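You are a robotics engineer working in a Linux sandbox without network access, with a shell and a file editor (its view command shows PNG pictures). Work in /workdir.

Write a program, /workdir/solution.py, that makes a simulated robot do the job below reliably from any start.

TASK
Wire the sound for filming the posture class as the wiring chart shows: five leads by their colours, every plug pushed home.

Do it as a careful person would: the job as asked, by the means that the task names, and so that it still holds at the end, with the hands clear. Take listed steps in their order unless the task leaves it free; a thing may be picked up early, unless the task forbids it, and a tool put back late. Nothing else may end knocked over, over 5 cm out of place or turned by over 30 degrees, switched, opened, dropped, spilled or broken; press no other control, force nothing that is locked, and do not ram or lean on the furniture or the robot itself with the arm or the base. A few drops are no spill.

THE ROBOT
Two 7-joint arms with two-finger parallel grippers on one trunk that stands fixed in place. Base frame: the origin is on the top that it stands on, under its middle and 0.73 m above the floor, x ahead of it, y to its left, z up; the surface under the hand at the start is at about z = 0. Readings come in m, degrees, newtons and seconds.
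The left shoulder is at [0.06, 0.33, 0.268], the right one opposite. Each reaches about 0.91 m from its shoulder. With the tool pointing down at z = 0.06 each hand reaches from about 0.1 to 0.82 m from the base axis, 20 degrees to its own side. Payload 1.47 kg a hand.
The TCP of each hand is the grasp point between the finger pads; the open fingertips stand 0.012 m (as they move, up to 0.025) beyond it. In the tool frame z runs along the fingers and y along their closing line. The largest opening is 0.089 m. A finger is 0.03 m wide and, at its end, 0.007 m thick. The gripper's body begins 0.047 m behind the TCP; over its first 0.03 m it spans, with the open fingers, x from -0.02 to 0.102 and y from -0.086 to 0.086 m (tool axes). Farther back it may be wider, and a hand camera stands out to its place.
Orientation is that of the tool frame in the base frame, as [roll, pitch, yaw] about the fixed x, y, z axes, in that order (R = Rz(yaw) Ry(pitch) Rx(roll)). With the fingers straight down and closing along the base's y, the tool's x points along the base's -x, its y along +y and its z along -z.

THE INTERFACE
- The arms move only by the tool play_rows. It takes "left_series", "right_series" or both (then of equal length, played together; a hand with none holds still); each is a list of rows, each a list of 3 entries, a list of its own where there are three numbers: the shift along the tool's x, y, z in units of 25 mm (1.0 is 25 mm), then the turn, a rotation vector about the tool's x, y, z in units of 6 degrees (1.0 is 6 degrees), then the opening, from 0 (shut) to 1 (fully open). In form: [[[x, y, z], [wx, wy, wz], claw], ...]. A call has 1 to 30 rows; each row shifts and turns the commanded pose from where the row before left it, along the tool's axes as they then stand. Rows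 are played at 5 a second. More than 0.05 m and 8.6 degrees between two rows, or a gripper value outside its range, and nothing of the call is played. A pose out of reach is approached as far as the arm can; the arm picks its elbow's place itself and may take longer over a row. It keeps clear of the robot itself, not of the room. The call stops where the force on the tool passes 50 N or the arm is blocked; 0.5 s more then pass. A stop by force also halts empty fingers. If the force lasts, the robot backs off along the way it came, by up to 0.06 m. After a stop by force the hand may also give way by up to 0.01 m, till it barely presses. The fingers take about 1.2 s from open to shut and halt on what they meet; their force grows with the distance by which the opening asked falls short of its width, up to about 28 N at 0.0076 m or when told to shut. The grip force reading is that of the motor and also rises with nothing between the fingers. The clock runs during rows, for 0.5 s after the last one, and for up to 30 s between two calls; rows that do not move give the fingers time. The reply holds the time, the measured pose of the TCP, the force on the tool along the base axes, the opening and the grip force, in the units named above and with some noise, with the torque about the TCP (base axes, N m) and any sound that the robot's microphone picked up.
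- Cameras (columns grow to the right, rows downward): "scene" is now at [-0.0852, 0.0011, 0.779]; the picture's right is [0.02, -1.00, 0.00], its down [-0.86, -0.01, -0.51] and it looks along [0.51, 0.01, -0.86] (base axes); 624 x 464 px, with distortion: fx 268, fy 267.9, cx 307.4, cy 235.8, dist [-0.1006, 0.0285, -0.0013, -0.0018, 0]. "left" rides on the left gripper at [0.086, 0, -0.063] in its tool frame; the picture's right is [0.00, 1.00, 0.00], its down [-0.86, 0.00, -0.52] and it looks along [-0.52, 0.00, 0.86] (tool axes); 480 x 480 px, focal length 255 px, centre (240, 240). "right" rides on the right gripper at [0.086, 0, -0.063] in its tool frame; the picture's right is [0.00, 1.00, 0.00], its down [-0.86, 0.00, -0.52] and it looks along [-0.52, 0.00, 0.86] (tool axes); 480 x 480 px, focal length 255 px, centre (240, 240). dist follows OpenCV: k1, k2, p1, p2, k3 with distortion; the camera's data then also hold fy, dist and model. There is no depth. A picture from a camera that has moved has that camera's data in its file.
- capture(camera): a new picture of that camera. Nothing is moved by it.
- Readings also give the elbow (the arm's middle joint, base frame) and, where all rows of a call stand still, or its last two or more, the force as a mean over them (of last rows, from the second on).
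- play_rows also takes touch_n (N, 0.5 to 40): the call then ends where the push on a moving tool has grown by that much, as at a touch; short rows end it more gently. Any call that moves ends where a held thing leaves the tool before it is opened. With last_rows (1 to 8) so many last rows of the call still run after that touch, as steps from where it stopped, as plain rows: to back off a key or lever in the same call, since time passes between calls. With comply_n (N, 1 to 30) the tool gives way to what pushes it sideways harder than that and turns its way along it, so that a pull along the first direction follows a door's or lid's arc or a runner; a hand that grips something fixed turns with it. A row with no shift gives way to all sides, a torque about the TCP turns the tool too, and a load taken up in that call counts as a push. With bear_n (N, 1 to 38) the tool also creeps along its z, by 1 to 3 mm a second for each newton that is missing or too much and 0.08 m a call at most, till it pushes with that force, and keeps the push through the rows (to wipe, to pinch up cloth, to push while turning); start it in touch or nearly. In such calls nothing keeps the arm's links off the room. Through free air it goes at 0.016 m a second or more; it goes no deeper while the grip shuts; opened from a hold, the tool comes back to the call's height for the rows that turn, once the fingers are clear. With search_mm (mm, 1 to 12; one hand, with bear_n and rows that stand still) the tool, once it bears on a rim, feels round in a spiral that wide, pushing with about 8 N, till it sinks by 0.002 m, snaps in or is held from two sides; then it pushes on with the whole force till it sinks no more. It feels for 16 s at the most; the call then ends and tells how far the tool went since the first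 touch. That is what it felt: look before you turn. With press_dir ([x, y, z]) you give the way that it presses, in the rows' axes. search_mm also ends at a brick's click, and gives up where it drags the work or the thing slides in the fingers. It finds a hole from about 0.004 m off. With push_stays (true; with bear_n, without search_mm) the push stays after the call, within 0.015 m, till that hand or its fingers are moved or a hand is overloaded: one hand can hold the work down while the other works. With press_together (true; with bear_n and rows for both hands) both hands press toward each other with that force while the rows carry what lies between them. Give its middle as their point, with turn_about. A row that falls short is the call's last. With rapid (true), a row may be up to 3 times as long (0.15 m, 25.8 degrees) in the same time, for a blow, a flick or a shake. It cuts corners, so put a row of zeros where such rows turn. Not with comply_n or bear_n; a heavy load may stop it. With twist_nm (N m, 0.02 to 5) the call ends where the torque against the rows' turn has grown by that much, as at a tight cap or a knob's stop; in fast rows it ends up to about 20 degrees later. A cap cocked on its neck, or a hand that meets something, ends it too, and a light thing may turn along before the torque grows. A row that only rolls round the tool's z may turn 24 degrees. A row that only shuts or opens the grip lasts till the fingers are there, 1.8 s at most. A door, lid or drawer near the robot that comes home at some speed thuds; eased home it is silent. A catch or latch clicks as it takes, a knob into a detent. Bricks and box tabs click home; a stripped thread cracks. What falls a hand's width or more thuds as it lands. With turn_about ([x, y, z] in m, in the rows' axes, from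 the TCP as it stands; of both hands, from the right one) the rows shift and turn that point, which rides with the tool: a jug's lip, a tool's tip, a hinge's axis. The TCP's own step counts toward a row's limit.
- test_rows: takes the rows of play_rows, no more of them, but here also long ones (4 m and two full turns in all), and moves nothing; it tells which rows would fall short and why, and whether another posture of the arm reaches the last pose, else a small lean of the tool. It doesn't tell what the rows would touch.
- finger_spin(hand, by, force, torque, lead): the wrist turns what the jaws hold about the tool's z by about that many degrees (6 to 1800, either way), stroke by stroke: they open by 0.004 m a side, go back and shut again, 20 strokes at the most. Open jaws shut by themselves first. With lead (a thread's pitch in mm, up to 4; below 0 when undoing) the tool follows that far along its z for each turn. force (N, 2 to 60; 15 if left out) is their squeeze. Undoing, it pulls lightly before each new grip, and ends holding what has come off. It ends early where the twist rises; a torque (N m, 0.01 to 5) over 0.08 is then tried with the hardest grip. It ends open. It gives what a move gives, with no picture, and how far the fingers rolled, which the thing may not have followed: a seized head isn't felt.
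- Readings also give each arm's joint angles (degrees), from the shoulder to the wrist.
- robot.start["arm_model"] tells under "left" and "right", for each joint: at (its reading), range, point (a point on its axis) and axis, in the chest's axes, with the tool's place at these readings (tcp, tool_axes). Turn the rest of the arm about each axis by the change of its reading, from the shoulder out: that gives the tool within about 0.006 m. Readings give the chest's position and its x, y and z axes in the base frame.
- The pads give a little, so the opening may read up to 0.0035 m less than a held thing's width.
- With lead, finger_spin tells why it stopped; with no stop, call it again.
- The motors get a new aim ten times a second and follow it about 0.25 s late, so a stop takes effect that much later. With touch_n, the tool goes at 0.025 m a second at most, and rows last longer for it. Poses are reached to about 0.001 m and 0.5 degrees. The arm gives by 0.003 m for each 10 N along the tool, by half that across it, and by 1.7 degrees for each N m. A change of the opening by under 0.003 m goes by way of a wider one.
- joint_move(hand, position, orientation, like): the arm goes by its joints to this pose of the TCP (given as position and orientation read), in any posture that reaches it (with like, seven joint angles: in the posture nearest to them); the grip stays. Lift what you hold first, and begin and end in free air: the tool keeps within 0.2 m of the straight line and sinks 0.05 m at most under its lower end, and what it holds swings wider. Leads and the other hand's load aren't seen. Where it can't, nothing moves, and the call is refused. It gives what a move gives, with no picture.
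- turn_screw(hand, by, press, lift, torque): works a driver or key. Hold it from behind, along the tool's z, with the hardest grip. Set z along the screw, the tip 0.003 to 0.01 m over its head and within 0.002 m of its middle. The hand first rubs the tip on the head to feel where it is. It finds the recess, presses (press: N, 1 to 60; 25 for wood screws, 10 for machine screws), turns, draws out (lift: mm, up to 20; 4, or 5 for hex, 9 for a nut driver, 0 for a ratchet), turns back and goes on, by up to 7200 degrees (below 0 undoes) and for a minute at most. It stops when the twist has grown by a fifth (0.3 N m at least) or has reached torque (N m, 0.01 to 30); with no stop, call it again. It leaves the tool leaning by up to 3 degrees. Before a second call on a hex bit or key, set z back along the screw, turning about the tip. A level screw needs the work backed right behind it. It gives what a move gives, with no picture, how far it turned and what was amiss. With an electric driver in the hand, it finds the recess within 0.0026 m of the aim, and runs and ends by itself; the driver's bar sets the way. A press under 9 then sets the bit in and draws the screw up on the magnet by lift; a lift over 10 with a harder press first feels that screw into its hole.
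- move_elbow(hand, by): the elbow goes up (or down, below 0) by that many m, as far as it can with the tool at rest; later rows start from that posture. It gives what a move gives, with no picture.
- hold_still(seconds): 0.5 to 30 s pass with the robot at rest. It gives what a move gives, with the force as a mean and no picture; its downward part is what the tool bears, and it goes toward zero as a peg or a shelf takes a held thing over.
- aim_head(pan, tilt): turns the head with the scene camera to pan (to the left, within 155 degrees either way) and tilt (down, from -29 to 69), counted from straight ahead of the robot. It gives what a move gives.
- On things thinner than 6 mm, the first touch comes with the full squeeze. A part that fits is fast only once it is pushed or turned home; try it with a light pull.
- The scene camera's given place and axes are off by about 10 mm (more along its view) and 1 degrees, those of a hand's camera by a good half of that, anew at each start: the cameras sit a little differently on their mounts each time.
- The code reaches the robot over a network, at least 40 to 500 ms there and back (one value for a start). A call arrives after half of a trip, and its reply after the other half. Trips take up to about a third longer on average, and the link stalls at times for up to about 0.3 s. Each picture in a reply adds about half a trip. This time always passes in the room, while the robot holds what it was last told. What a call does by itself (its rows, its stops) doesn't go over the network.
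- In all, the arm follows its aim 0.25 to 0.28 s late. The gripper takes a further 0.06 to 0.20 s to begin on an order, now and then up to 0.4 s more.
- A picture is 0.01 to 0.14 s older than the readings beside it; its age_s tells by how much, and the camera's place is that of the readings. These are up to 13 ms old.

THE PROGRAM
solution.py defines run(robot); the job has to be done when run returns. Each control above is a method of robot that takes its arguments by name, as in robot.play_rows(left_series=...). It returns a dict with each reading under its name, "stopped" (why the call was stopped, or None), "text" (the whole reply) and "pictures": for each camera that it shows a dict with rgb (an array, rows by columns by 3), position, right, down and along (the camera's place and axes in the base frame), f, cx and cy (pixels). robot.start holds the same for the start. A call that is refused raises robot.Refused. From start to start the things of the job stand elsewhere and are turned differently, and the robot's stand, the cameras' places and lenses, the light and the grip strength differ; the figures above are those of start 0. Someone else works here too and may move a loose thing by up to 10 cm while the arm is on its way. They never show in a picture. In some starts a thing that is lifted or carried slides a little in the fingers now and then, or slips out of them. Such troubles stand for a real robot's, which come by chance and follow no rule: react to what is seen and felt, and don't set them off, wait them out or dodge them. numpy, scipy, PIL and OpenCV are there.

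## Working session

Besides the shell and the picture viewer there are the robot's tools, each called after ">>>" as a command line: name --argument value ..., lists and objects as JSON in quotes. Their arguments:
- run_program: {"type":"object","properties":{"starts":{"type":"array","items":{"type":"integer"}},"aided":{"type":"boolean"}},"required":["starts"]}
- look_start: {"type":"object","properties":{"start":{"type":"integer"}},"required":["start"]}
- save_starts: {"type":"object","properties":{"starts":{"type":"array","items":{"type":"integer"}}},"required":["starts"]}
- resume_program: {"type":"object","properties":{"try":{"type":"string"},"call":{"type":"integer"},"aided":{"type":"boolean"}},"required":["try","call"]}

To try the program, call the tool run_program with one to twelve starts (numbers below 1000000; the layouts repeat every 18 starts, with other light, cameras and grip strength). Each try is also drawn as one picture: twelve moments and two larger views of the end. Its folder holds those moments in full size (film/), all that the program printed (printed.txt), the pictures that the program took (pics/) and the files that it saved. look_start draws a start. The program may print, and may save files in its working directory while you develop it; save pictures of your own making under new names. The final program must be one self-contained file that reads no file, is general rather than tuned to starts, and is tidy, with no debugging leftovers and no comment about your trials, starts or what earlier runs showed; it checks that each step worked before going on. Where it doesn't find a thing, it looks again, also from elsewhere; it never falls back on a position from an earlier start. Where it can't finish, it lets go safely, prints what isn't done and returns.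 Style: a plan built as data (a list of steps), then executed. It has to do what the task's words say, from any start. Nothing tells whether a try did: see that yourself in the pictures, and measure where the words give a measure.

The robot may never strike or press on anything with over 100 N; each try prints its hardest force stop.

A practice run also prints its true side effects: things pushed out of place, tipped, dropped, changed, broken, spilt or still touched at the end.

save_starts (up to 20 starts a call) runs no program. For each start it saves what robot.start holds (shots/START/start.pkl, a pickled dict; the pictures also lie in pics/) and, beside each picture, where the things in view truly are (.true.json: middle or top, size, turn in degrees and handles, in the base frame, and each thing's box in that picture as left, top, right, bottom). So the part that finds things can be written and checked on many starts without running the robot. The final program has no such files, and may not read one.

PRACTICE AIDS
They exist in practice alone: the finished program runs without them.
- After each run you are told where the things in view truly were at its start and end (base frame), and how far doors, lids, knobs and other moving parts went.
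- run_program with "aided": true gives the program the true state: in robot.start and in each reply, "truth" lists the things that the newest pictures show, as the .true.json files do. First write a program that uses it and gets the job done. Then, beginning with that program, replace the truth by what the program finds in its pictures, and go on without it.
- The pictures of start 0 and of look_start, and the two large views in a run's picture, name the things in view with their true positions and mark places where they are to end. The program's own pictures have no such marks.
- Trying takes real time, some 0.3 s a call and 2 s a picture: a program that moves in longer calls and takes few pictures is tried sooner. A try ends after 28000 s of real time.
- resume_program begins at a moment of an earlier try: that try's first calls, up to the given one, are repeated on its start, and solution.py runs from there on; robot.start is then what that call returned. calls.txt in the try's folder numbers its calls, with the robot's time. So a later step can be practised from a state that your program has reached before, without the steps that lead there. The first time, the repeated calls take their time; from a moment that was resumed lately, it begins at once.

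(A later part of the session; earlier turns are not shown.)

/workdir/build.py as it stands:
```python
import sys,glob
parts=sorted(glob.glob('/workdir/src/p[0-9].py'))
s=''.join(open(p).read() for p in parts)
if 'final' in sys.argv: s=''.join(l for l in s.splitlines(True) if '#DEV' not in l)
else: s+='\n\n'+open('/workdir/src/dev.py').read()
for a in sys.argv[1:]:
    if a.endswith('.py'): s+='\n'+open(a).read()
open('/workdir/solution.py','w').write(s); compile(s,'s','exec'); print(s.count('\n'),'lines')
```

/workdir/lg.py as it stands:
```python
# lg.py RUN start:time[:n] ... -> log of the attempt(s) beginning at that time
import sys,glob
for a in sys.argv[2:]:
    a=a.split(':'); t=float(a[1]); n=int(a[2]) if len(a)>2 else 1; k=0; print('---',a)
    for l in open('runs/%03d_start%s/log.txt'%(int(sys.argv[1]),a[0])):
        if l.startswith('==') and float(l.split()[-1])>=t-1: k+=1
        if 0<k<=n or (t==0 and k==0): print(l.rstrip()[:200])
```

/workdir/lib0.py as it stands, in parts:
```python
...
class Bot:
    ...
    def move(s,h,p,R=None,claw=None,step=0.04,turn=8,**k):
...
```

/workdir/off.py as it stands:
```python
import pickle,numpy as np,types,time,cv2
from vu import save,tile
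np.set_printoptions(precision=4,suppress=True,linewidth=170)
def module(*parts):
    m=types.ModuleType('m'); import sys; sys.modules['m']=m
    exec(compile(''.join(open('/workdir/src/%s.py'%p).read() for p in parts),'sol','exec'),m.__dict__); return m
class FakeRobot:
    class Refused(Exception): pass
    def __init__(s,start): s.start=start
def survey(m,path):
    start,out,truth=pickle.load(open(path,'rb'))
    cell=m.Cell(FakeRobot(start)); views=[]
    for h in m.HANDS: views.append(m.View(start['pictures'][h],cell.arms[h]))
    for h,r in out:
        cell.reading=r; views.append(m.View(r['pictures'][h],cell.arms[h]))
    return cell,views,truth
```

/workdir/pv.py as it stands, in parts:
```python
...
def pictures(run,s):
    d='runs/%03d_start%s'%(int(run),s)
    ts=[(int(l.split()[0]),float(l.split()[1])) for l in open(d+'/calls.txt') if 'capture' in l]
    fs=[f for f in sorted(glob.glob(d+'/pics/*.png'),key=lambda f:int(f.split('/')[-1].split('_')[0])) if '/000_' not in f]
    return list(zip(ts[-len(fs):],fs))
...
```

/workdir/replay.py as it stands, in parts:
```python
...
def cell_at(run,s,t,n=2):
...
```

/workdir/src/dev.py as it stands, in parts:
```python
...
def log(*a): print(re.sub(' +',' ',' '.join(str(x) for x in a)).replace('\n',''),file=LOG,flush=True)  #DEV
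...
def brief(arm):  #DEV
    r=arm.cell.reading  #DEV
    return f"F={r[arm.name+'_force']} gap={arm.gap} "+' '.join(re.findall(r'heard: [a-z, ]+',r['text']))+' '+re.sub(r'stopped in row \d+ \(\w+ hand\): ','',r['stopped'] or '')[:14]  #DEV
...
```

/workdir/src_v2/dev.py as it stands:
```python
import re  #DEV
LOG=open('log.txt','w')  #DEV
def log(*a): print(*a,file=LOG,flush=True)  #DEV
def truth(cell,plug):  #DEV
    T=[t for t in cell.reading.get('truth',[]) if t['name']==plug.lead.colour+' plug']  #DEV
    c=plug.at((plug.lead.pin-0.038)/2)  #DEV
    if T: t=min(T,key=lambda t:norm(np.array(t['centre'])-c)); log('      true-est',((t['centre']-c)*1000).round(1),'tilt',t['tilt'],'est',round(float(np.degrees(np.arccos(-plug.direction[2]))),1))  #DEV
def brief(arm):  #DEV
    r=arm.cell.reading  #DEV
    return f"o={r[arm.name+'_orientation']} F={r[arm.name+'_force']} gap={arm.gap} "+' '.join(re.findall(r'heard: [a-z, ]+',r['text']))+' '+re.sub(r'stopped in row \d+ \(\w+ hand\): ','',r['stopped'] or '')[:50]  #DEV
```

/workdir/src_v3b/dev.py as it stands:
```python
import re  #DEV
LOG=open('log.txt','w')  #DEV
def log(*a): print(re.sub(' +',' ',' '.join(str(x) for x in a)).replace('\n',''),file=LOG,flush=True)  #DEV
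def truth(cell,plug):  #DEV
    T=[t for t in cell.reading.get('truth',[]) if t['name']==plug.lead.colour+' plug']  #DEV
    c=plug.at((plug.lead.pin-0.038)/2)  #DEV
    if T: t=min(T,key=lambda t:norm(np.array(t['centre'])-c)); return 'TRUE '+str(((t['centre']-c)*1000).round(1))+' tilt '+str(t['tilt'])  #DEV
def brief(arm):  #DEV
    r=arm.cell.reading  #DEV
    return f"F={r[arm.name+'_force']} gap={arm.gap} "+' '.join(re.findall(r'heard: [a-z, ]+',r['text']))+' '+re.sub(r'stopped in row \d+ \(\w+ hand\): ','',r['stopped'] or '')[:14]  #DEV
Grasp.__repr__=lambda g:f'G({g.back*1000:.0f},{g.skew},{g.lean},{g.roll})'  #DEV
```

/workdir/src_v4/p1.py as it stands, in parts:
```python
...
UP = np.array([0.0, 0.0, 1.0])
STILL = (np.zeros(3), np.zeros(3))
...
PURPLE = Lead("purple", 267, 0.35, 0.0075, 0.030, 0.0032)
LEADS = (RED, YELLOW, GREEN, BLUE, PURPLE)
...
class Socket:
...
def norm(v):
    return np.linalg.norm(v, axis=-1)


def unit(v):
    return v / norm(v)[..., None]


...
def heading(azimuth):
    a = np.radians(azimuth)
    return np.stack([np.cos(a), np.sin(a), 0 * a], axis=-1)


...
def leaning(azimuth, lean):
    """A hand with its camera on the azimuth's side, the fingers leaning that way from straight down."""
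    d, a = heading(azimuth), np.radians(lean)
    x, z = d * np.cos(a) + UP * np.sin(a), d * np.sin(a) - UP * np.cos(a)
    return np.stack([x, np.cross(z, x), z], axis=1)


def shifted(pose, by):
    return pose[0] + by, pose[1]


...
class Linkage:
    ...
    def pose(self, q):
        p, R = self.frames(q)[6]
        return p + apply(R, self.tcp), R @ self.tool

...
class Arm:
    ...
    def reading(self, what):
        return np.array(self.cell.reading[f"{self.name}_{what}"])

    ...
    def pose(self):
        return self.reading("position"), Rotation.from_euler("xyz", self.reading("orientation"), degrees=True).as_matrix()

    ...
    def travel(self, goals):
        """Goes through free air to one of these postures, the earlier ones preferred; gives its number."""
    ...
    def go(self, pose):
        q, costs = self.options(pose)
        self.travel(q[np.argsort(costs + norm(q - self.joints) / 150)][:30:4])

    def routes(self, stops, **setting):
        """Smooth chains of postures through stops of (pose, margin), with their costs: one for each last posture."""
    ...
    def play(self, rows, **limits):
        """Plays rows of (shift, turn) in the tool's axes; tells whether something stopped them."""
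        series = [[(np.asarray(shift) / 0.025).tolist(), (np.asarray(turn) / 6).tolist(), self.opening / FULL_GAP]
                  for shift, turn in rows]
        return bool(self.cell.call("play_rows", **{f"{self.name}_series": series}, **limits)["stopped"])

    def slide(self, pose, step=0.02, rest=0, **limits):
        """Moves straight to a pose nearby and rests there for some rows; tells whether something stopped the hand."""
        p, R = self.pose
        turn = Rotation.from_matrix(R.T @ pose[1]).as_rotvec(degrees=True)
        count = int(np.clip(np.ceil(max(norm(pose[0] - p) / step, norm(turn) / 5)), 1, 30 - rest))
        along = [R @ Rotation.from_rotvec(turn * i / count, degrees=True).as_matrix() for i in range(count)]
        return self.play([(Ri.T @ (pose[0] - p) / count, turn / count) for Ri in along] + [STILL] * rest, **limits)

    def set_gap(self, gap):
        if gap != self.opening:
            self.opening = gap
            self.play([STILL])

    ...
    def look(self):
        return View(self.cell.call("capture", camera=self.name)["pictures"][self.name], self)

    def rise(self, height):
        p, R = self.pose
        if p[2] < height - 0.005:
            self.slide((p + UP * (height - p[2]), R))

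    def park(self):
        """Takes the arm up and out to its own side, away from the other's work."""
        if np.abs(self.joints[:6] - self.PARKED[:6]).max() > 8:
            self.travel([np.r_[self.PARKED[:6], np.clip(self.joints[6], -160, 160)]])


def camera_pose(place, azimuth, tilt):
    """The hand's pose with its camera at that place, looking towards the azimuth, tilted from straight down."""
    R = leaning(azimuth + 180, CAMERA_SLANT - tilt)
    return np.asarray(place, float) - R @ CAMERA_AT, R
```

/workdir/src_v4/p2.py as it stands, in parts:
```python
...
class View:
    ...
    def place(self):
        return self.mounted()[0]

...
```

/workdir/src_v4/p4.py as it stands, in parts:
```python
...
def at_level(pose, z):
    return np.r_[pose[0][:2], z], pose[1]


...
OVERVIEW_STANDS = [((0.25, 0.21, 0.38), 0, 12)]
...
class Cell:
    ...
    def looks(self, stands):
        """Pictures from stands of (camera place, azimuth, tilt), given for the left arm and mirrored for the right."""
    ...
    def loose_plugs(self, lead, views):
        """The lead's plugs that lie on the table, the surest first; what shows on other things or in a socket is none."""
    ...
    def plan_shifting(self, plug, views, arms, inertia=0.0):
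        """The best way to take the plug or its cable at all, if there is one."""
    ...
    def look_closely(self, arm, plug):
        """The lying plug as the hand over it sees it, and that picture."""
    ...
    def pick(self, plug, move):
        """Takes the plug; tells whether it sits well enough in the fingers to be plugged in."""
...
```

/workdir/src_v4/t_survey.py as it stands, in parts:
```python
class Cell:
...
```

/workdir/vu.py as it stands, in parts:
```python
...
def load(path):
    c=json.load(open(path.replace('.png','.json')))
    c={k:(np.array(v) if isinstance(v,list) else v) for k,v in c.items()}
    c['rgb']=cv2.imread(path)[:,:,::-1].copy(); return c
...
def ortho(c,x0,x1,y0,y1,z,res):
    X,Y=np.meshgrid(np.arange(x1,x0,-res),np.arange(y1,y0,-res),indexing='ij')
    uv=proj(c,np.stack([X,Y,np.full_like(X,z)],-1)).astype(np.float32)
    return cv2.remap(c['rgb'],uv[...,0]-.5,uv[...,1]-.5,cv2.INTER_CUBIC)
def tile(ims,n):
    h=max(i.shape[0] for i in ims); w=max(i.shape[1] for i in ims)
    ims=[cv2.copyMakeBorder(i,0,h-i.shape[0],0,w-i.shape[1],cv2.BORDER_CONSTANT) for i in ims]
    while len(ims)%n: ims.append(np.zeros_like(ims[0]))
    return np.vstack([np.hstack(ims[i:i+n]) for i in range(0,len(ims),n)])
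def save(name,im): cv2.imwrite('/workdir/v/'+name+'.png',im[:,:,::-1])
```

View /workdir/v/a.png

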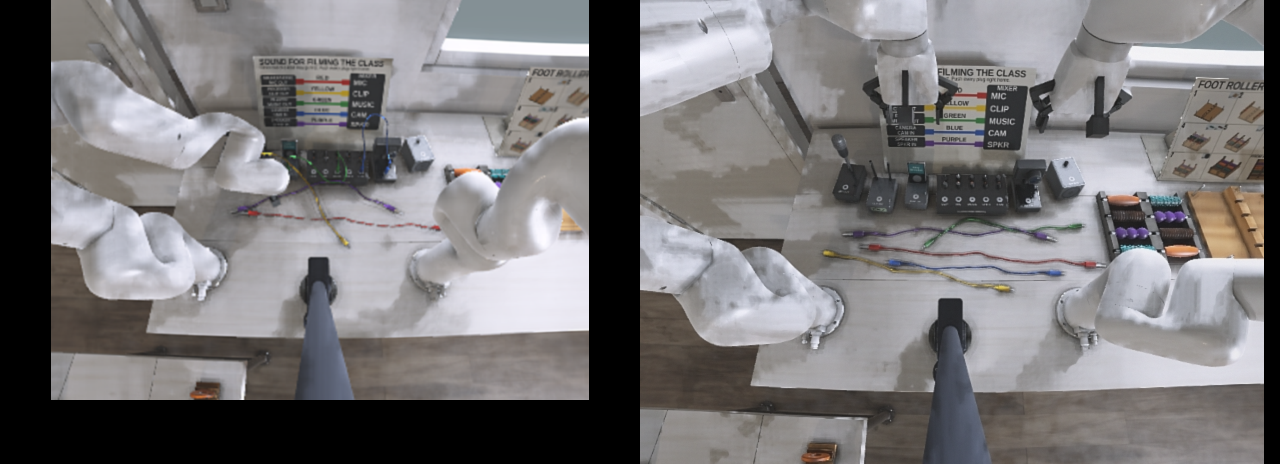

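```bash
cd /workdir && cat > t26.py <<'E'
from vu import *
import glob
ims=[]
def grid(im,x0,x1,y0,y1,res,txt):
    im=im.copy()
    for x in np.arange(np.ceil(x0*5)/5,x1,.2): r=int((x1-x)/res); cv2.line(im,(0,r),(im.shape[1],r),(255,0,0),1); cv2.putText(im,'%.1f'%x,(0,r),0,.4,(0,0,255),1)
    for y in np.arange(np.ceil(y0*5)/5,y1,.2): c=int((y1-y)/res); cv2.line(im,(c,0),(c,im.shape[0]),(255,0,0),1); cv2.putText(im,'%.1f'%y,(c,im.shape[0]-3),0,.4,(0,0,255),1)
    cv2.putText(im,txt,(3,14),0,.5,(255,0,255),1); return im
for f in ('runs/023_start9/pics/626_left.png','runs/023_start9/pics/629_left.png','shots/9/pics/000_scene.png'):
    ims.append(grid(ortho(load(f),-.4,1.0,0.2,1.6,-.73,.003),-.4,1.0,.2,1.6,.003,f[-12:]))
save('a',tile(ims,3))
E
python3 t26.py; grep -l "door" shots/*/pics/*.true.json | head -3; python3 - <<'E'
import json,glob
for f in glob.glob('/workdir/shots/*/pics/*.true.json'):
    d=json.load(open(f)); d=d if isinstance(d,list) else d['things']
    for t in d:
        if 'door' in t['name']: print(f[15:30],t)
E
```

```text
(no output)
```

View /workdir/v/a.png

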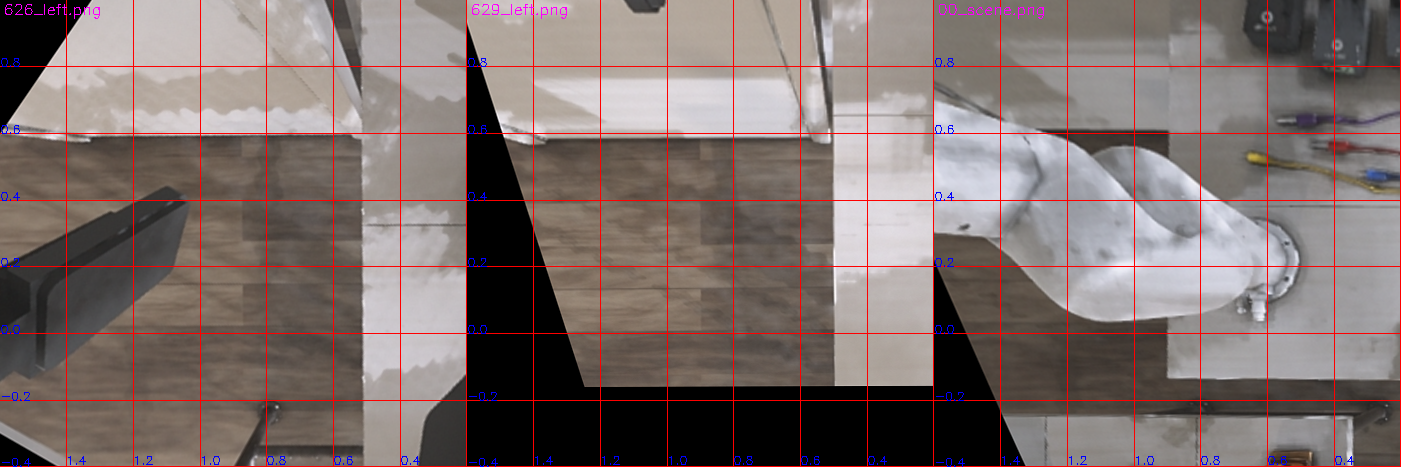

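```bash
cd /workdir && python3 lg.py 23 6:0:0 | cut -c1-170 | head -20; grep "^==\|MOVED [^brk]\|MOVED rad\|MOVED rec\|SETBACK\|^lay\|^DONE\|^move" runs/023_start6/log.txt | cut -c1-130 | awk 'NR>24 && NR<110'
```

```text
--- ['6', '0', '0']
stand (0.33, 0.25, 0.34)
MOVED barrel roller t 40.7 total [162. 131. 0.] 0.0
merits [0.9 0.87 0.93 0.86 0.85 0.96 0.96 0.93 0.96 0.97]
survey {}
set back CLIP OUT 0.042 right [ 67. 26. 1. 103. -27. 47. -94.] [ 0.34 -0. -0.94]
gripped F=[-1.5, -2.1, 0.9] gap=0.07
MOVED clip microphone receiver t 85.2 total [ 2. 0. 11.] 0.0
MOVED clip microphone receiver t 87.7 total [43. 0. 10.] -1.0
MOVED clip microphone receiver t 91.0 total [43. 1. 1.] 0.0
stand (0.38, 0.04, 0.31)
stand (0.38, 0.04, 0.31)
MOVED sound mixer t 107.4 total [8. 4. 0.] -4.0
MOVED music player t 109.3 total [20. -6. 0.] -14.0
stand (0.33, 0.25, 0.34)
MOVED barrel roller t 118.3 total [0. 0. 0.] 0.0
stand (0.38, 0.04, 0.31)
stand (0.38, 0.04, 0.31)
merits [0.87 0.84 0.9 0.89 0.86 0.95 0.96 0.93 0.93 0.97]
survey {'MIC': array([11., 7., 0.]), 'CLIP': array([14., 7., -0.]), 'MUSIC': array([7., 7., 0.]), 'MUSIC OUT': array([22., -1., -0.]), 'CAM': array([ 1., 7., -0.]), 'SPKR
== yellow CLIP t 652.7
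move [ 0.215 -0.17 0.006] -120 right G(6,0,50,0) None 4.7 [ -24. 55. 85. 128. -35. 108. -145.]
lay [ 0.189 -0.156 0.006] -147
== yellow CLIP t 701.1
move [ 0.19 -0.153 0.006] -130 left G(22,0,50,0) 15 8.8 [ 20. 12. 38. 134. 69. 44. -130.]
DONE CLIP True TRUE [ 0.7 0.7 -0.1] tilt 1
== purple SPKR IN t 774.3
move [ 0.27 -0.205 0.008] -100 right G(22,0,50,0) 45 13.7 [ 77. 9. -24. 133. -17. 85. 161.]
SETBACK plug the purple lead into SPKR IN the purple lead is caught on something
lay [ 0.202 -0.192 0.008] -102
MOVED sound mixer t 866.2 total [-29. -38. 0.] 27.0
== purple SPKR IN t 874.4
MOVED music player t 906.8 total [ 10. -37. 0.] 34.0
MOVED clip microphone receiver t 937.6 total [-49. -87. 1.] 21.0
move [ 0.17 -0.255 0.008] -90 right G(22,0,50,0) 45 16.4 [ -4. -35. 75. 154. 8. 82. 140.]
SETBACK plug the purple lead into SPKR IN the right arm was stopped on its way: stopped (right hand): the held thing left the tool
== purple SPKR t 968.6
move [0.299 0.214 0.008] 90 right G(14,0,0,0) None 1.0 [ 67. 28. -2. 99. 1. 54. -25.]
SETBACK plug the purple lead into SPKR the hand met something over the purple plug
== purple SPKR t 1007.3
move [0.298 0.214 0.008] 90 right G(22,12,50,0) 0 18.3 [ 51. 17. 8. 126. 93. 30. -127.]
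SETBACK plug the purple lead into SPKR the hand met something over the purple plug
== red MIC OUT t 1037.3
move [0.238 0.297 0.008] 90 left G(6,0,50,0) None 5.3 [ 32. -15. 20. 159. -25. 78. 155.]
lay [0.226 0.302 0.008] 140
== red MIC OUT t 1104.2
move [0.228 0.306 0.008] 130 left G(22,6,50,0) -30 18.7 [-62. -31. 90. 143. 9. 85. 146.]
DONE MIC OUT True TRUE [-0.3 0.1 0.2] tilt 0
== red MIC t 1189.2
move [ 0.245 -0.171 0.008] -100 left G(22,0,0,0) None 1.6 [ 67. 16. 2. 116. -1. 48. -31.]
lay [0.188 0.007 0.008] -150
== red MIC t 1263.0
move [0.161 0.022 0.008] 170 right G(14,0,25,0) None 2.1 [ 43. -3. 17. 141. 30. 56. -130.]
lay [0.167 0.074 0.008] 175
== red MIC t 1311.5
move [0.162 0.081 0.008] 160 right G(14,0,25,0) None 1.4 [ 39. 3. 25. 135. 32. 50. -118.]
lay [0.169 0.135 0.008] 156
== red MIC t 1358.0
move [0.161 0.135 0.008] 130 right G(22,180,0,0) None 2.2 [ 80. 8. -4. 128. 1. 45. 125.]
lay [0.169 0.135 0.008] 155
SETBACK plug the red lead into MIC the red plug could not be taken so that it fits MIC
== red MIC t 1412.6
move [0.165 0.139 0.008] 130 right G(22,180,0,0) None 2.3 [ 77. 8. -2. 127. 0. 45. 125.]
lay [0.169 0.135 0.008] 155
== red MIC t 1471.2
move [0.166 0.136 0.008] 130 right G(22,180,0,0) None 2.2 [ 75. 8. -0. 127. 0. 45. 125.]
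lay [0.169 0.135 0.008] 156
== red MIC t 1530.8
move [0.167 0.137 0.008] 130 right G(22,180,0,0) None 2.2 [ 75. 8. 0. 127. -0. 45. 125.]
lay [0.151 0.135 0.008] 157
== red MIC t 1587.4
move [0.148 0.136 0.008] 140 right G(14,0,50,0) None 2.1 [ 40. 10. 19. 135. 67. 51. -133.]
lay [0.15 0.132 0.008] 164
SETBACK plug the red lead into MIC the red plug could not be taken so that it fits MIC
== red MIC t 1650.7
move [0.151 0.138 0.008] 140 right G(14,0,50,0) None 2.1 [ 43. 10. 16. 134. 67. 52. -133.]
lay [0.171 0.165 0.008] 147
== red MIC t 1694.5
move [0.168 0.164 0.008] 130 right G(14,0,50,0) None 2.7 [ 29. 12. 32. 134. 73. 42. -130.]
lay [0.169 0.163 0.008] 154
== red MIC t 1748.9
move [0.168 0.165 0.008] 120 left G(14,0,50,0) None 3.2 [ -21. 48. 85. 132. -28. 101. -145.]
lay [0.17 0.164 0.008] 150
== red MIC t 1803.5
move [0.169 0.167 0.008] 130 right G(14,0,50,0) None 2.6 [ 34. 12. 28. 134. 74. 43. -130.]
lay [0.169 0.163 0.008] 154
SETBACK plug the red lead into MIC the red plug could not be taken so that it fits MIC
== red MIC t 1858.6
move [0.165 0.162 0.008] 130 right G(14,0,50,0) None 2.8 [ 26. 12. 36. 135. 73. 41. -130.]
lay [0.169 0.163 0.008] 153
== red MIC t 1911.4
move [0.169 0.166 0.008] 130 right G(14,0,50,0) None 2.6 [ 33. 12. 29. 134. 74. 42. -130.]
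DONE MIC True TRUE [-0.1 -0.9 -0.6] tilt 1
```

```bash
cd /workdir && python3 - <<'E'
from replay import *
for (c,t),f in pictures(23,6):
    if t<240: x=load(f); print(c,t,f[-13:],x['position'].round(2),x['along'].round(2),end=' | ')
E
grep overlay runs/023_start6/log.txt | head -1; python3 pv.py 23 4 400 6:80:3 6:105:1 6:200:2 6:774:2
```

```text
2 2.1 /002_left.png [0.33 0.25 0.34] [ 0.17 -0.   -0.99] | 5 6.3 /006_left.png [0.42 0.4  0.35] [-0.05  0.08 -1.  ] | 12 17.6 /015_left.png [0.38 0.04 0.31] [ 0.11  0.13 -0.99] | 14 20.1 /017_left.png [ 0.17 -0.04  0.21] [ 0.77  0.36 -0.53] | 17 23.7 /021_left.png [ 0.3  -0.2   0.34] [ 0.17  0.   -0.99] | 25 36.7 031_right.png [ 0.33 -0.25  0.34] [ 0.17 -0.   -0.99] | 28 40.9 035_right.png [ 0.42 -0.4   0.35] [-0.04 -0.07 -1.  ] | 32 46.7 040_right.png [ 0.38 -0.04  0.31] [ 0.11 -0.13 -0.99] | 34 49.0 042_right.png [0.17 0.04 0.21] [ 0.77 -0.36 -0.53] | 37 52.6 046_right.png [0.3  0.2  0.34] [ 0.17  0.   -0.99] | 40 61.4 050_right.png [ 0.25 -0.21  0.38] [ 0.21 -0.   -0.98] | 43 66.3 /054_left.png [0.25 0.21 0.38] [ 0.21  0.   -0.98] | 50 83.9 064_right.png [0.26 0.2  0.06] [ 0.78 -0.   -0.62] | 56 92.8 071_right.png [0.27 0.2  0.16] [ 0.78 -0.   -0.62] | 60 99.0 077_right.png [ 0.33 -0.25  0.34] [ 0.17 -0.   -0.99] | 63 103.1 080_right.png [ 0.42 -0.4   0.35] [-0.05 -0.08 -1.  ] | 66 107.6 084_right.png [0.17 0.04 0.21] [ 0.77 -0.36 -0.53] | 69 111.9 088_right.png [0.3  0.2  0.34] [ 0.17 -0.   -0.98] | 76 125.1 /097_left.png [0.33 0.25 0.34] [ 0.17  0.   -0.99] | 79 129.3 /100_left.png [0.42 0.4  0.35] [-0.05  0.07 -1.  ] | 82 132.9 /104_left.png [ 0.17 -0.04  0.21] [ 0.77  0.36 -0.53] | 85 136.7 /107_left.png [ 0.3  -0.2   0.34] [ 0.17 -0.   -0.99] | 88 144.6 /111_left.png [0.25 0.21 0.38] [ 0.21  0.   -0.98] | 91 149.4 114_right.png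 [ 0.25 -0.21  0.38] [ 0.21  0.   -0.98] | 98 162.8 123_right.png [0.3  0.12 0.23] [ 0.05  0.32 -0.95] | 100 164.2 125_right.png [0.3  0.11 0.22] [ 0.05  0.32 -0.95] | 109 180.9 135_right.png [0.2  0.11 0.16] [ 0.95  0.   -0.32] | 111 185.9 138_right.png [0.27 0.11 0.08] [ 0.95  0.   -0.32] | 125 206.8 154_right.png [0.27 0.11 0.05] [ 0.95  0.01 -0.3 ] | 129 214.8 158_right.png [0.18 0.11 0.16] [ 0.95  0.01 -0.3 ] | 132 219.1 162_right.png [ 0.25 -0.21  0.38] [ 0.21 -0.   -0.98] | 135 224.0 /165_left.png [0.25 0.21 0.38] [ 0.2   0.   -0.98] | 142 236.1 /173_left.png [ 0.3  -0.21  0.23] [ 0.03 -0.32 -0.95] | overlay []
```

View /workdir/v/a.png

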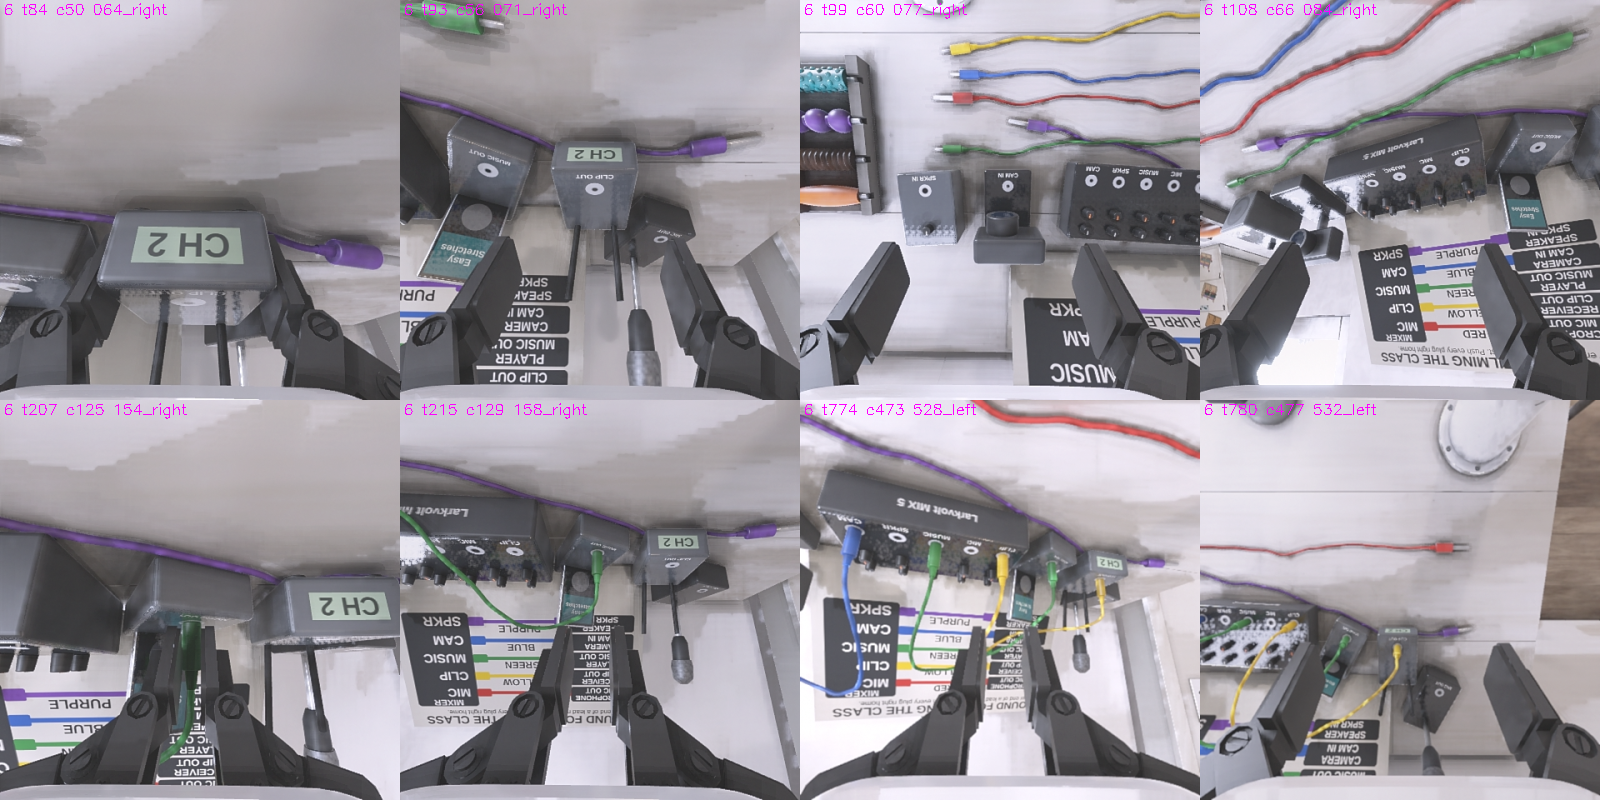

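```bash
cd /workdir
cat > src/res.py <<'E'
import pickle,sys,os
class Proxy:
    def __init__(s,robot,start): s.__dict__.update(robot=robot,start=start)
    def __getattr__(s,k): return getattr(s.robot,k)
def resumed(robot,run,s,plugged=()):
    st=pickle.load(open(f'/workdir/shots/{s%18}/start.pkl','rb')); r=robot.hold_still(seconds=.5)
    cell=Cell(Proxy(robot,{**st,**r})); now=r['time']; f=f'/workdir/runs/{run:03d}_start{s}/state.pkl'
    if os.path.exists(f):
        S=pickle.load(open(f,'rb')); K,A=S[max(t for t in S if t<=now+.1)]
        cell.sockets={k:Socket(k,p,t,{l.colour:l for l in LEADS}.get(c),h,fa) for k,(p,t,c,h,fa) in K.items()}
    else:
        K,A=pickle.load(open(f'/workdir/v/cell{run}_{s}.pkl','rb')); cell.sockets={k:Socket(k,*x) for k,x in K.items()}; t=0
        for l in open(f'/workdir/runs/{run:03d}_start{s}/log.txt'):
            if l.startswith('=='): t=float(l.split()[-1]); lead=[x for x in LEADS if x.colour==l.split()[1]][0]
            if t>now: break
            if l.startswith('DONE'): x=re.match(r'DONE (.*) (True|False)',l); cell.sockets[x[1]].lead=lead; cell.sockets[x[1]].home=x[2]=='True'
    for a,(mo,w) in zip(cell.arms.values(),A):
        a.mount,a.white=mo,w
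        if r[a.name+'_gripper_force']>10: a.opening=0.0
    return cell
def things(cell,*names): return [(t['name'],t['centre'],t.get('yaw'),t.get('tilt')) for t in cell.reading.get('truth',[]) if any(n in t['name'] for n in names)]
E
cat > src/x_a.py <<'E'
def run(robot):
    cell=resumed(robot,23,6); R,Lf=cell.arms['right'],cell.arms['left']
    Lf.go(camera_pose((0.3,0.42,0.16),-62,60)); Lf.look(); print(things(cell,'purple','receiver'))
    for i in range(4):
        R.slide(shifted(R.pose,UP*0.015),step=.005,rest=3); print(brief(R)); Lf.look(); print(things(cell,'purple','receiver')); R.look()
E
python3 -c "
from replay import *
for s in (6,16,10,11,9): cell_at(23,s,0)
"; python3 build.py src/res.py src/x_a.py; grep -n capture runs/023_start16/calls.txt | awk 'NR>9 && NR<16'
```

```text
1725 lines
38:38 62.7 s capture
41:41 72.2 s capture
44:44 77.8 s capture
53:53 97.6 s capture
59:59 109.6 s capture
63:63 115.5 s capture
```

>>> resume_program --try "023_start6" --call 50 --aided true

```text
start 6: the program crashed; ended at 85 s after 1 calls; force stops 0; side effects: sd receiver is still touched; picture: runs/024_start6/film.png
truly, at the start (base frame, m): red lead middle [0.238, -0.01, 0.003]; red plug middle [0.237, 0.292, 0.007], turned 1.0 degrees; red plug middle [0.237, -0.312, 0.007], turned 179.0 degrees; yellow lead middle [0.14, -0.069, 0.003]; yellow plug middle [0.109, 0.168, 0.006], turned 23.0 degrees; yellow plug middle [0.171, -0.306, 0.006], turned 15.0 degrees; green lead middle [0.3, -0.099, 0.004]; green plug middle [0.3, 0.125, 0.006], turned -8.0 degrees; green plug middle [0.31, -0.322, 0.006], turned 179.0 degrees; blue lead middle [0.203, -0.08, 0.003]; blue plug middle [0.204, 0.134, 0.006], turned 178.0 degrees;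 blue plug middle [0.204, -0.294, 0.006], turned 3.0 degrees; purple lead middle [0.327, 0.048, 0.004]; purple plug middle [0.385, 0.308, 0.008], turned -61.0 degrees; purple plug middle [0.274, -0.213, 0.008], turned 0.0 degrees; music player middle [0.399, 0.107, 0.054], turned -103.0 degrees
truly, at the end (base frame, m): red lead middle [0.238, -0.01, 0.003]; red plug middle [0.237, 0.292, 0.007], turned 1.0 degrees; red plug middle [0.237, -0.312, 0.007], turned 179.0 degrees; yellow lead middle [0.14, -0.069, 0.003]; yellow plug middle [0.109, 0.168, 0.006], turned 23.0 degrees; yellow plug middle [0.171, -0.306, 0.006], turned 15.0 degrees; green lead middle [0.3, -0.099, 0.004]; green plug middle [0.3, 0.125, 0.006], turned -8.0 degrees; green plug middle [0.31, -0.322, 0.006], turned 179.0 degrees; blue lead middle [0.203, -0.08, 0.003]; blue plug middle [0.204, 0.134, 0.006], turned 178.0 degrees; blue plug middle [0.204, -0.294, 0.006], turned 3.0 degrees; purple lead middle [0.327, 0.049, 0.003]; purple plug middle [0.385, 0.309, 0.008], turned 102.0 degrees; purple plug middle [0.274, -0.213, 0.008], turned -3.0 degrees; clip microphone receiver middle [0.392, 0.202, 0.058], turned -90.0 degrees
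Traceback (most recent call last):
  File "solution.py", line 1723, in run
    Lf.go(camera_pose((0.3,0.42,0.16),-62,60)); Lf.look(); print(things(cell,'purple','receiver'))
    ~~~~~^^^^^^^^^^^^^^^^^^^^^^^^^^^^^^^^^^^^^
  File "solution.py", line 448, in go
    self.travel(q[np.argsort(costs + norm(q - self.joints) / 150)][:30:4])
    ~~~~~~~~~~~^^^^^^^^^^^^^^^^^^^^^^^^^^^^^^^^^^^^^^^^^^^^^^^^^^^^^^^^^^^
  File "solution.py", line 444, in travel
    raise Setback(f"the {self.name} arm has no clear way")
<run_path>.Setback: the left arm has no clear way
```

```bash
cd /workdir && cat > src/x_a.py <<'E'
def run(robot):
    cell=resumed(robot,23,6); R,Lf=cell.arms['right'],cell.arms['left']
    for i in range(6):
        R.slide(shifted(R.pose,UP*0.012),step=.005,rest=3); print(brief(R)); R.look(); print(things(cell,'purple','receiver'))
E
python3 build.py src/res.py src/x_a.py
```

```text
1724 lines
```

>>> resume_program --try "023_start6" --call 50 --aided true

```text
start 6: the program ran to its end; ended at 98 s after 13 calls; force stops 0; side effects: sd receiver is still touched; picture: runs/025_start6/film.png
truly, at the start (base frame, m): red lead middle [0.238, -0.01, 0.003]; red plug middle [0.237, 0.292, 0.007], turned 1.0 degrees; red plug middle [0.237, -0.312, 0.007], turned 179.0 degrees; yellow lead middle [0.14, -0.069, 0.003]; yellow plug middle [0.109, 0.168, 0.006], turned 23.0 degrees; yellow plug middle [0.171, -0.306, 0.006], turned 15.0 degrees; green lead middle [0.3, -0.099, 0.004]; green plug middle [0.3, 0.125, 0.006], turned -8.0 degrees; green plug middle [0.31, -0.322, 0.006], turned 179.0 degrees; blue lead middle [0.203, -0.08, 0.003]; blue plug middle [0.204, 0.134, 0.006], turned 178.0 degrees; blue plug middle [0.204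, -0.294, 0.006], turned 3.0 degrees; purple lead middle [0.327, 0.048, 0.004]; purple plug middle [0.385, 0.308, 0.008], turned -61.0 degrees; purple plug middle [0.274, -0.213, 0.008], turned 0.0 degrees; music player middle [0.399, 0.107, 0.054], turned -103.0 degrees
truly, at the end (base frame, m): red lead middle [0.238, -0.01, 0.003]; red plug middle [0.237, 0.292, 0.007], turned 1.0 degrees; red plug middle [0.237, -0.312, 0.007], turned 179.0 degrees; yellow lead middle [0.14, -0.069, 0.003]; yellow plug middle [0.109, 0.168, 0.006], turned 23.0 degrees; yellow plug middle [0.171, -0.306, 0.006], turned 15.0 degrees; green lead middle [0.303, -0.098, 0.004]; green plug middle [0.301, 0.126, 0.006], turned -3.0 degrees; green plug middle [0.311, -0.322, 0.006], turned 175.0 degrees; blue lead middle [0.203, -0.08, 0.003]; blue plug middle [0.204, 0.134, 0.006], turned 178.0 degrees; blue plug middle [0.204, -0.294, 0.006], turned 3.0 degrees; purple lead middle [0.333, 0.057, 0.024]; purple plug middle [0.381, 0.294, 0.014], turned -102.0 degrees; purple plug middle [0.275, -0.195, 0.008], turned 142.0 degrees; clip microphone receiver middle [0.393, 0.201, 0.126], turned -90.0 degrees
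F=[-0.3, -2.7, -4.5] gap=0.0698  
[('purple lead', [0.326, 0.048, 0.005], None, None), ('purple plug', [0.383, 0.309, 0.008], -11.0, 90), ('purple plug', [0.273, -0.213, 0.008], 138.0, 90), ('clip microphone receiver', [0.393, 0.202, 0.068], -90.0, 2)]
F=[-0.3, -3.4, -4.3] gap=0.0698  
[('purple lead', [0.327, 0.048, 0.009], None, None), ('purple plug', [0.383, 0.307, 0.008], -27.0, 88), ('purple plug', [0.273, -0.213, 0.008], 9.0, 90), ('clip microphone receiver', [0.393, 0.201, 0.08], -90.0, 2)]
F=[-1.2, -5.3, -4.8] gap=0.0698  
[('purple lead', [0.328, 0.049, 0.012], None, None), ('purple plug', [0.383, 0.305, 0.008], -69.0, 81), ('purple plug', [0.274, -0.21, 0.008], 3.0, 90), ('clip microphone receiver', [0.394, 0.201, 0.091], -90.0, 2)]
F=[-1.3, -3.3, -5.4] gap=0.0698  
[('purple lead', [0.33, 0.051, 0.016], None, None), ('purple plug', [0.383, 0.301, 0.008], -89.0, 81), ('purple plug', [0.274, -0.206, 0.008], 138.0, 90), ('clip microphone receiver', [0.393, 0.201, 0.103], -90.0, 2)]
F=[-1.2, -4.6, -5.7] gap=0.0698  
[('purple lead', [0.332, 0.054, 0.02], None, None), ('purple plug', [0.382, 0.297, 0.011], -110.0, 75), ('purple plug', [0.274, -0.201, 0.008], 35.0, 90), ('clip microphone receiver', [0.393, 0.201, 0.115], -90.0, 2)]
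F=[-0.7, -5.2, -6.5] gap=0.0698  
[('purple lead', [0.333, 0.057, 0.024], None, None), ('purple plug', [0.381, 0.294, 0.014], -102.0, 70), ('purple plug', [0.275, -0.195, 0.008], 142.0, 90), ('clip microphone receiver', [0.393, 0.201, 0.126], -90.0, 2)]
```

```bash
cd /workdir && python3 pv.py 25 3 400 6:0:6
```

```text
(no output)
```

View /workdir/v/a.png

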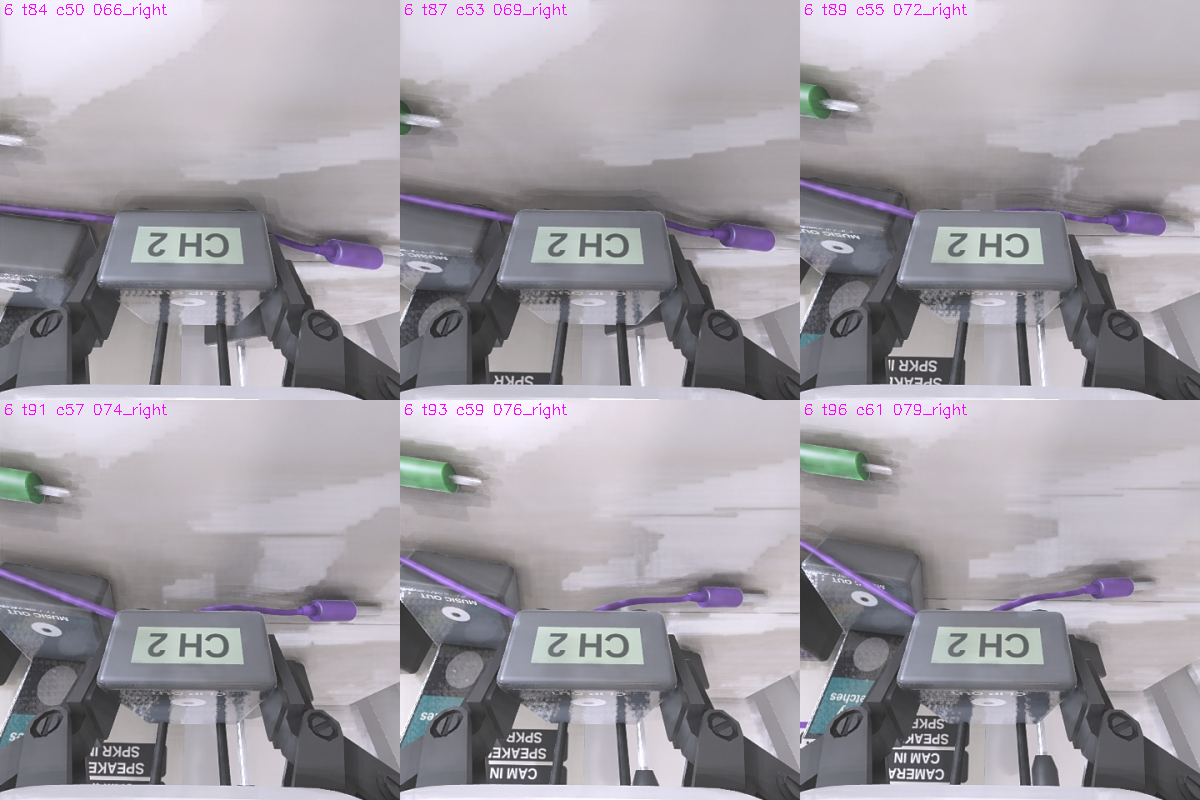

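```bash
cd /workdir && cat > src/x_a.py <<'E'
def run(robot):
    cell=resumed(robot,23,6); R,Lf=cell.arms['right'],cell.arms['left']
    p0=R.pose
    def show(s): R.look(); print(s,((R.pose[0]-p0[0])*1000).round(),brief(R),[(x[1],x[3]) for x in things(cell,'purple lead','receiver')],things(cell,'purple plug')[0][1])
    for force in (12,25):
        R.slide(shifted(p0,-UP*0.015),step=.001,touch_n=force); show('pressed')
        for i in range(3):
            R.play([(R.pose[1].T@heading(0)*0.002,np.zeros(3))]*4+[STILL]*3); show('drag')
        R.slide(shifted(at_level(R.pose,p0[0][2]),UP*0.03),step=.005,rest=3); show('lifted')
        R.slide(shifted(p0,UP*0.03)); R.slide(p0,step=.004,touch_n=5)
E
python3 build.py src/res.py src/x_a.py
```

```text
1730 lines
```

>>> resume_program --try "023_start6" --call 50 --aided true

```text
start 6: the program ran to its end; ended at 119 s after 25 calls; force stops 0; side effects: sd receiver is still touched; picture: runs/026_start6/film.png
truly, at the start (base frame, m): red lead middle [0.238, -0.01, 0.003]; red plug middle [0.237, 0.292, 0.007], turned 1.0 degrees; red plug middle [0.237, -0.312, 0.007], turned 179.0 degrees; yellow lead middle [0.14, -0.069, 0.003]; yellow plug middle [0.109, 0.168, 0.006], turned 23.0 degrees; yellow plug middle [0.171, -0.306, 0.006], turned 15.0 degrees; green lead middle [0.3, -0.099, 0.004]; green plug middle [0.3, 0.125, 0.006], turned -8.0 degrees; green plug middle [0.31, -0.322, 0.006], turned 179.0 degrees; blue lead middle [0.203, -0.08, 0.003]; blue plug middle [0.204, 0.134, 0.006], turned 178.0 degrees; blue plug middle [0.204, -0.294, 0.006], turned 3.0 degrees; purple lead middle [0.327, 0.048, 0.004]; purple plug middle [0.385, 0.308, 0.008], turned -61.0 degrees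; purple plug middle [0.274, -0.213, 0.008], turned 0.0 degrees; music player middle [0.399, 0.107, 0.054], turned -103.0 degrees
truly, at the end (base frame, m): red lead middle [0.238, -0.01, 0.003]; red plug middle [0.237, 0.292, 0.007], turned 1.0 degrees; red plug middle [0.237, -0.312, 0.007], turned 179.0 degrees; yellow lead middle [0.14, -0.069, 0.003]; yellow plug middle [0.109, 0.168, 0.006], turned 23.0 degrees; yellow plug middle [0.171, -0.306, 0.006], turned 15.0 degrees; green lead middle [0.301, -0.099, 0.004]; green plug middle [0.301, 0.125, 0.006], turned 58.0 degrees; green plug middle [0.311, -0.322, 0.006], turned 171.0 degrees; blue lead middle [0.203, -0.08, 0.003]; blue plug middle [0.204, 0.134, 0.006], turned 178.0 degrees; blue plug middle [0.204, -0.294, 0.006], turned 3.0 degrees; purple lead middle [0.328, 0.052, 0.004]; purple plug middle [0.385, 0.308, 0.008], turned -16.0 degrees; purple plug middle [0.273, -0.208, 0.008], turned 167.0 degrees; clip microphone receiver middle [0.389, 0.204, 0.066], turned -90.0 degrees
pressed [0. 0. 0.] F=[-0.7, -1.2, 0.8] gap=0.0698   [([0.327, 0.049, 0.003], None), ([0.392, 0.203, 0.058], 1)] [0.385, 0.309, 0.008]
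drag [ 5. -0. -0.] F=[-4.8, -5.3, 2.5] gap=0.0698   [([0.328, 0.049, 0.003], None), ([0.397, 0.203, 0.058], 1)] [0.386, 0.31, 0.008]
drag [11.  0. -0.] F=[-6.9, -7.0, 2.8] gap=0.0698   [([0.331, 0.051, 0.003], None), ([0.404, 0.203, 0.058], 1)] [0.385, 0.312, 0.008]
drag [19.  0. -0.] F=[-6.9, -4.8, 3.8] gap=0.0698   [([0.335, 0.052, 0.003], None), ([0.412, 0.203, 0.058], 1)] [0.385, 0.312, 0.008]
lifted [22. -3. 24.] F=[-2.4, -2.7, -6.4] gap=0.0698   [([0.335, 0.051, 0.009], None), ([0.415, 0.2, 0.082], 1)] [0.384, 0.308, 0.008]
pressed [ 1.  4. -1.] F=[-2.4, -3.2, 18.9] gap=0.0698   [([0.33, 0.053, 0.003], None), ([0.393, 0.206, 0.058], 1)] [0.387, 0.312, 0.008]
drag [ 3.  4. -4.] F=[-9.4, -3.5, 14.5] gap=0.0698   [([0.33, 0.053, 0.003], None), ([0.394, 0.207, 0.058], 1)] [0.388, 0.311, 0.008]
drag [10.  4. -5.] F=[-8.0, -2.1, 12.4] gap=0.0698   [([0.332, 0.053, 0.003], None), ([0.401, 0.207, 0.058], 1)] [0.389, 0.313, 0.008]
drag [18.  3. -7.] F=[-10.5, -3.5, 13.6] gap=0.0698   [([0.334, 0.053, 0.003], None), ([0.408, 0.206, 0.058], 1)] [0.389, 0.313, 0.008]
lifted [24. -2. 20.] F=[-2.1, -2.9, -4.8] gap=0.0698   [([0.335, 0.051, 0.01], None), ([0.413, 0.201, 0.084], 1)] [0.389, 0.307, 0.008]
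```

```bash
cd /workdir && python3 pv.py 26 5 300 6:0:10
```

```text
(no output)
```

View /workdir/v/a.png

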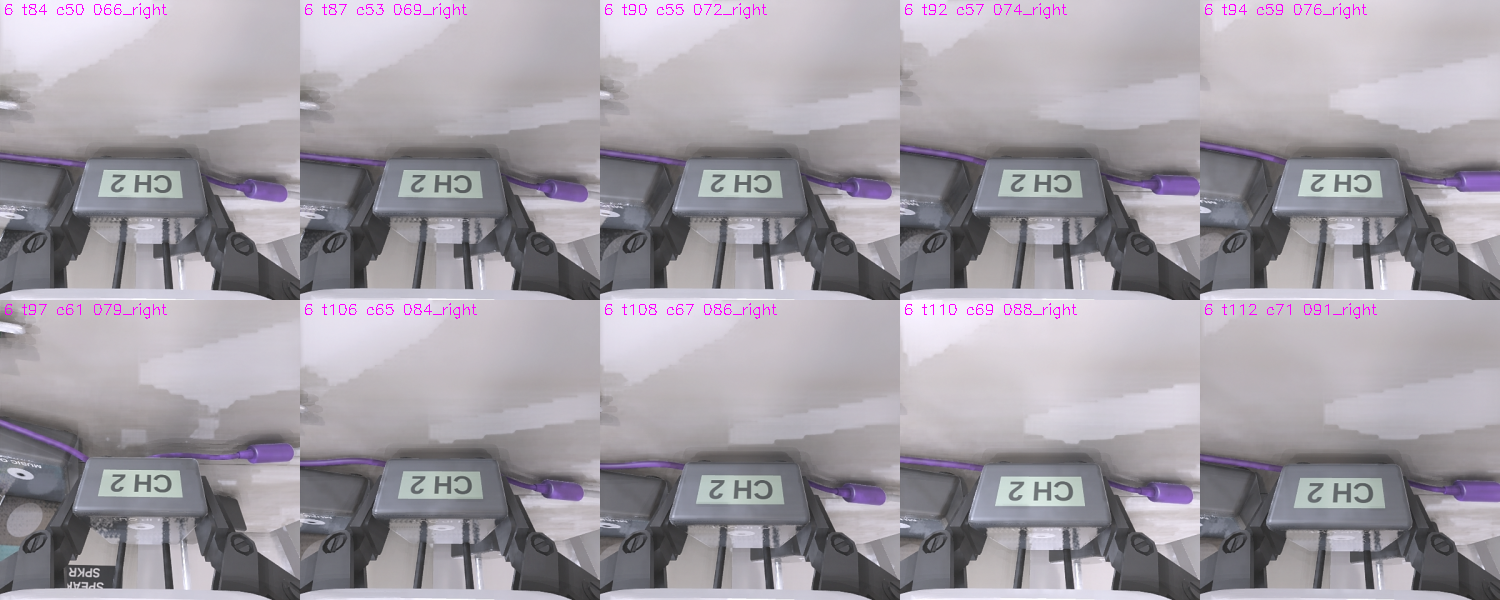

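```bash
cd /workdir && cat > src/x_a.py <<'E'
def run(robot):
    cell=resumed(robot,23,6); R,Lf=cell.arms['right'],cell.arms['left']; socket=cell.sockets['CLIP OUT']
    cell.views=cell.looks(OVERVIEW_STANDS); plug=min(cell.loose_plugs(PURPLE,cell.views)[:2],key=lambda p:p.shoulder[1])
    Lf.park(); move=cell.plan_shifting(plug,cell.views,[R]); print(move.grasp); R.set_gap(.055); R.travel([move.posture])
    plug,_=cell.look_closely(R,plug); cell.pick(plug,move); R.rise(R.pose[0][2]+.02)
    width=.07; choices=[]
    for lean in (-10,-20,-30):
        grip = np.r_[socket.place[:2], 0.031], leaning(socket.turn + 180 * (lean < 0), lean)
        chains, costs = Lf.routes([(shifted(grip, -grip[1][:, 2] * 0.1), 0.015), (grip, -0.002)], gap=width + 0.008)
        choices += [(cost, chain[0], grip) for chain, cost in zip(chains, costs)]
    _,q,grip=min(choices,key=lambda c:c[0]); Lf.set_gap(width+.008); Lf.travel([q]); Lf.slide(grip,touch_n=5); Lf.set_gap(0.0)
    Lf.slide(shifted(Lf.pose,UP*.02),step=.005)
    def show(s): Lf.look(); print(s,R.pose[0].round(3),brief(R),brief(Lf),[(x[1],x[3]) for x in things(cell,'purple lead','receiver')],things(cell,'purple plug')[0][1])
    show('held'); print('calls so far: see calls.txt',cell.reading['time'])
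    R.slide(shifted(R.pose,np.array([-.07,.02,0])),touch_n=3); show('front')
    d=unit((R.pose[0]-[.345,.17,0])*[1,1,0])
    for i in range(12):
        R.slide(shifted(R.pose,d*.006),step=.002,rest=3); show('pull')
        if norm(R.reading('force'))>25: break
E
python3 build.py src/res.py src/x_a.py
```

```text
1739 lines
```

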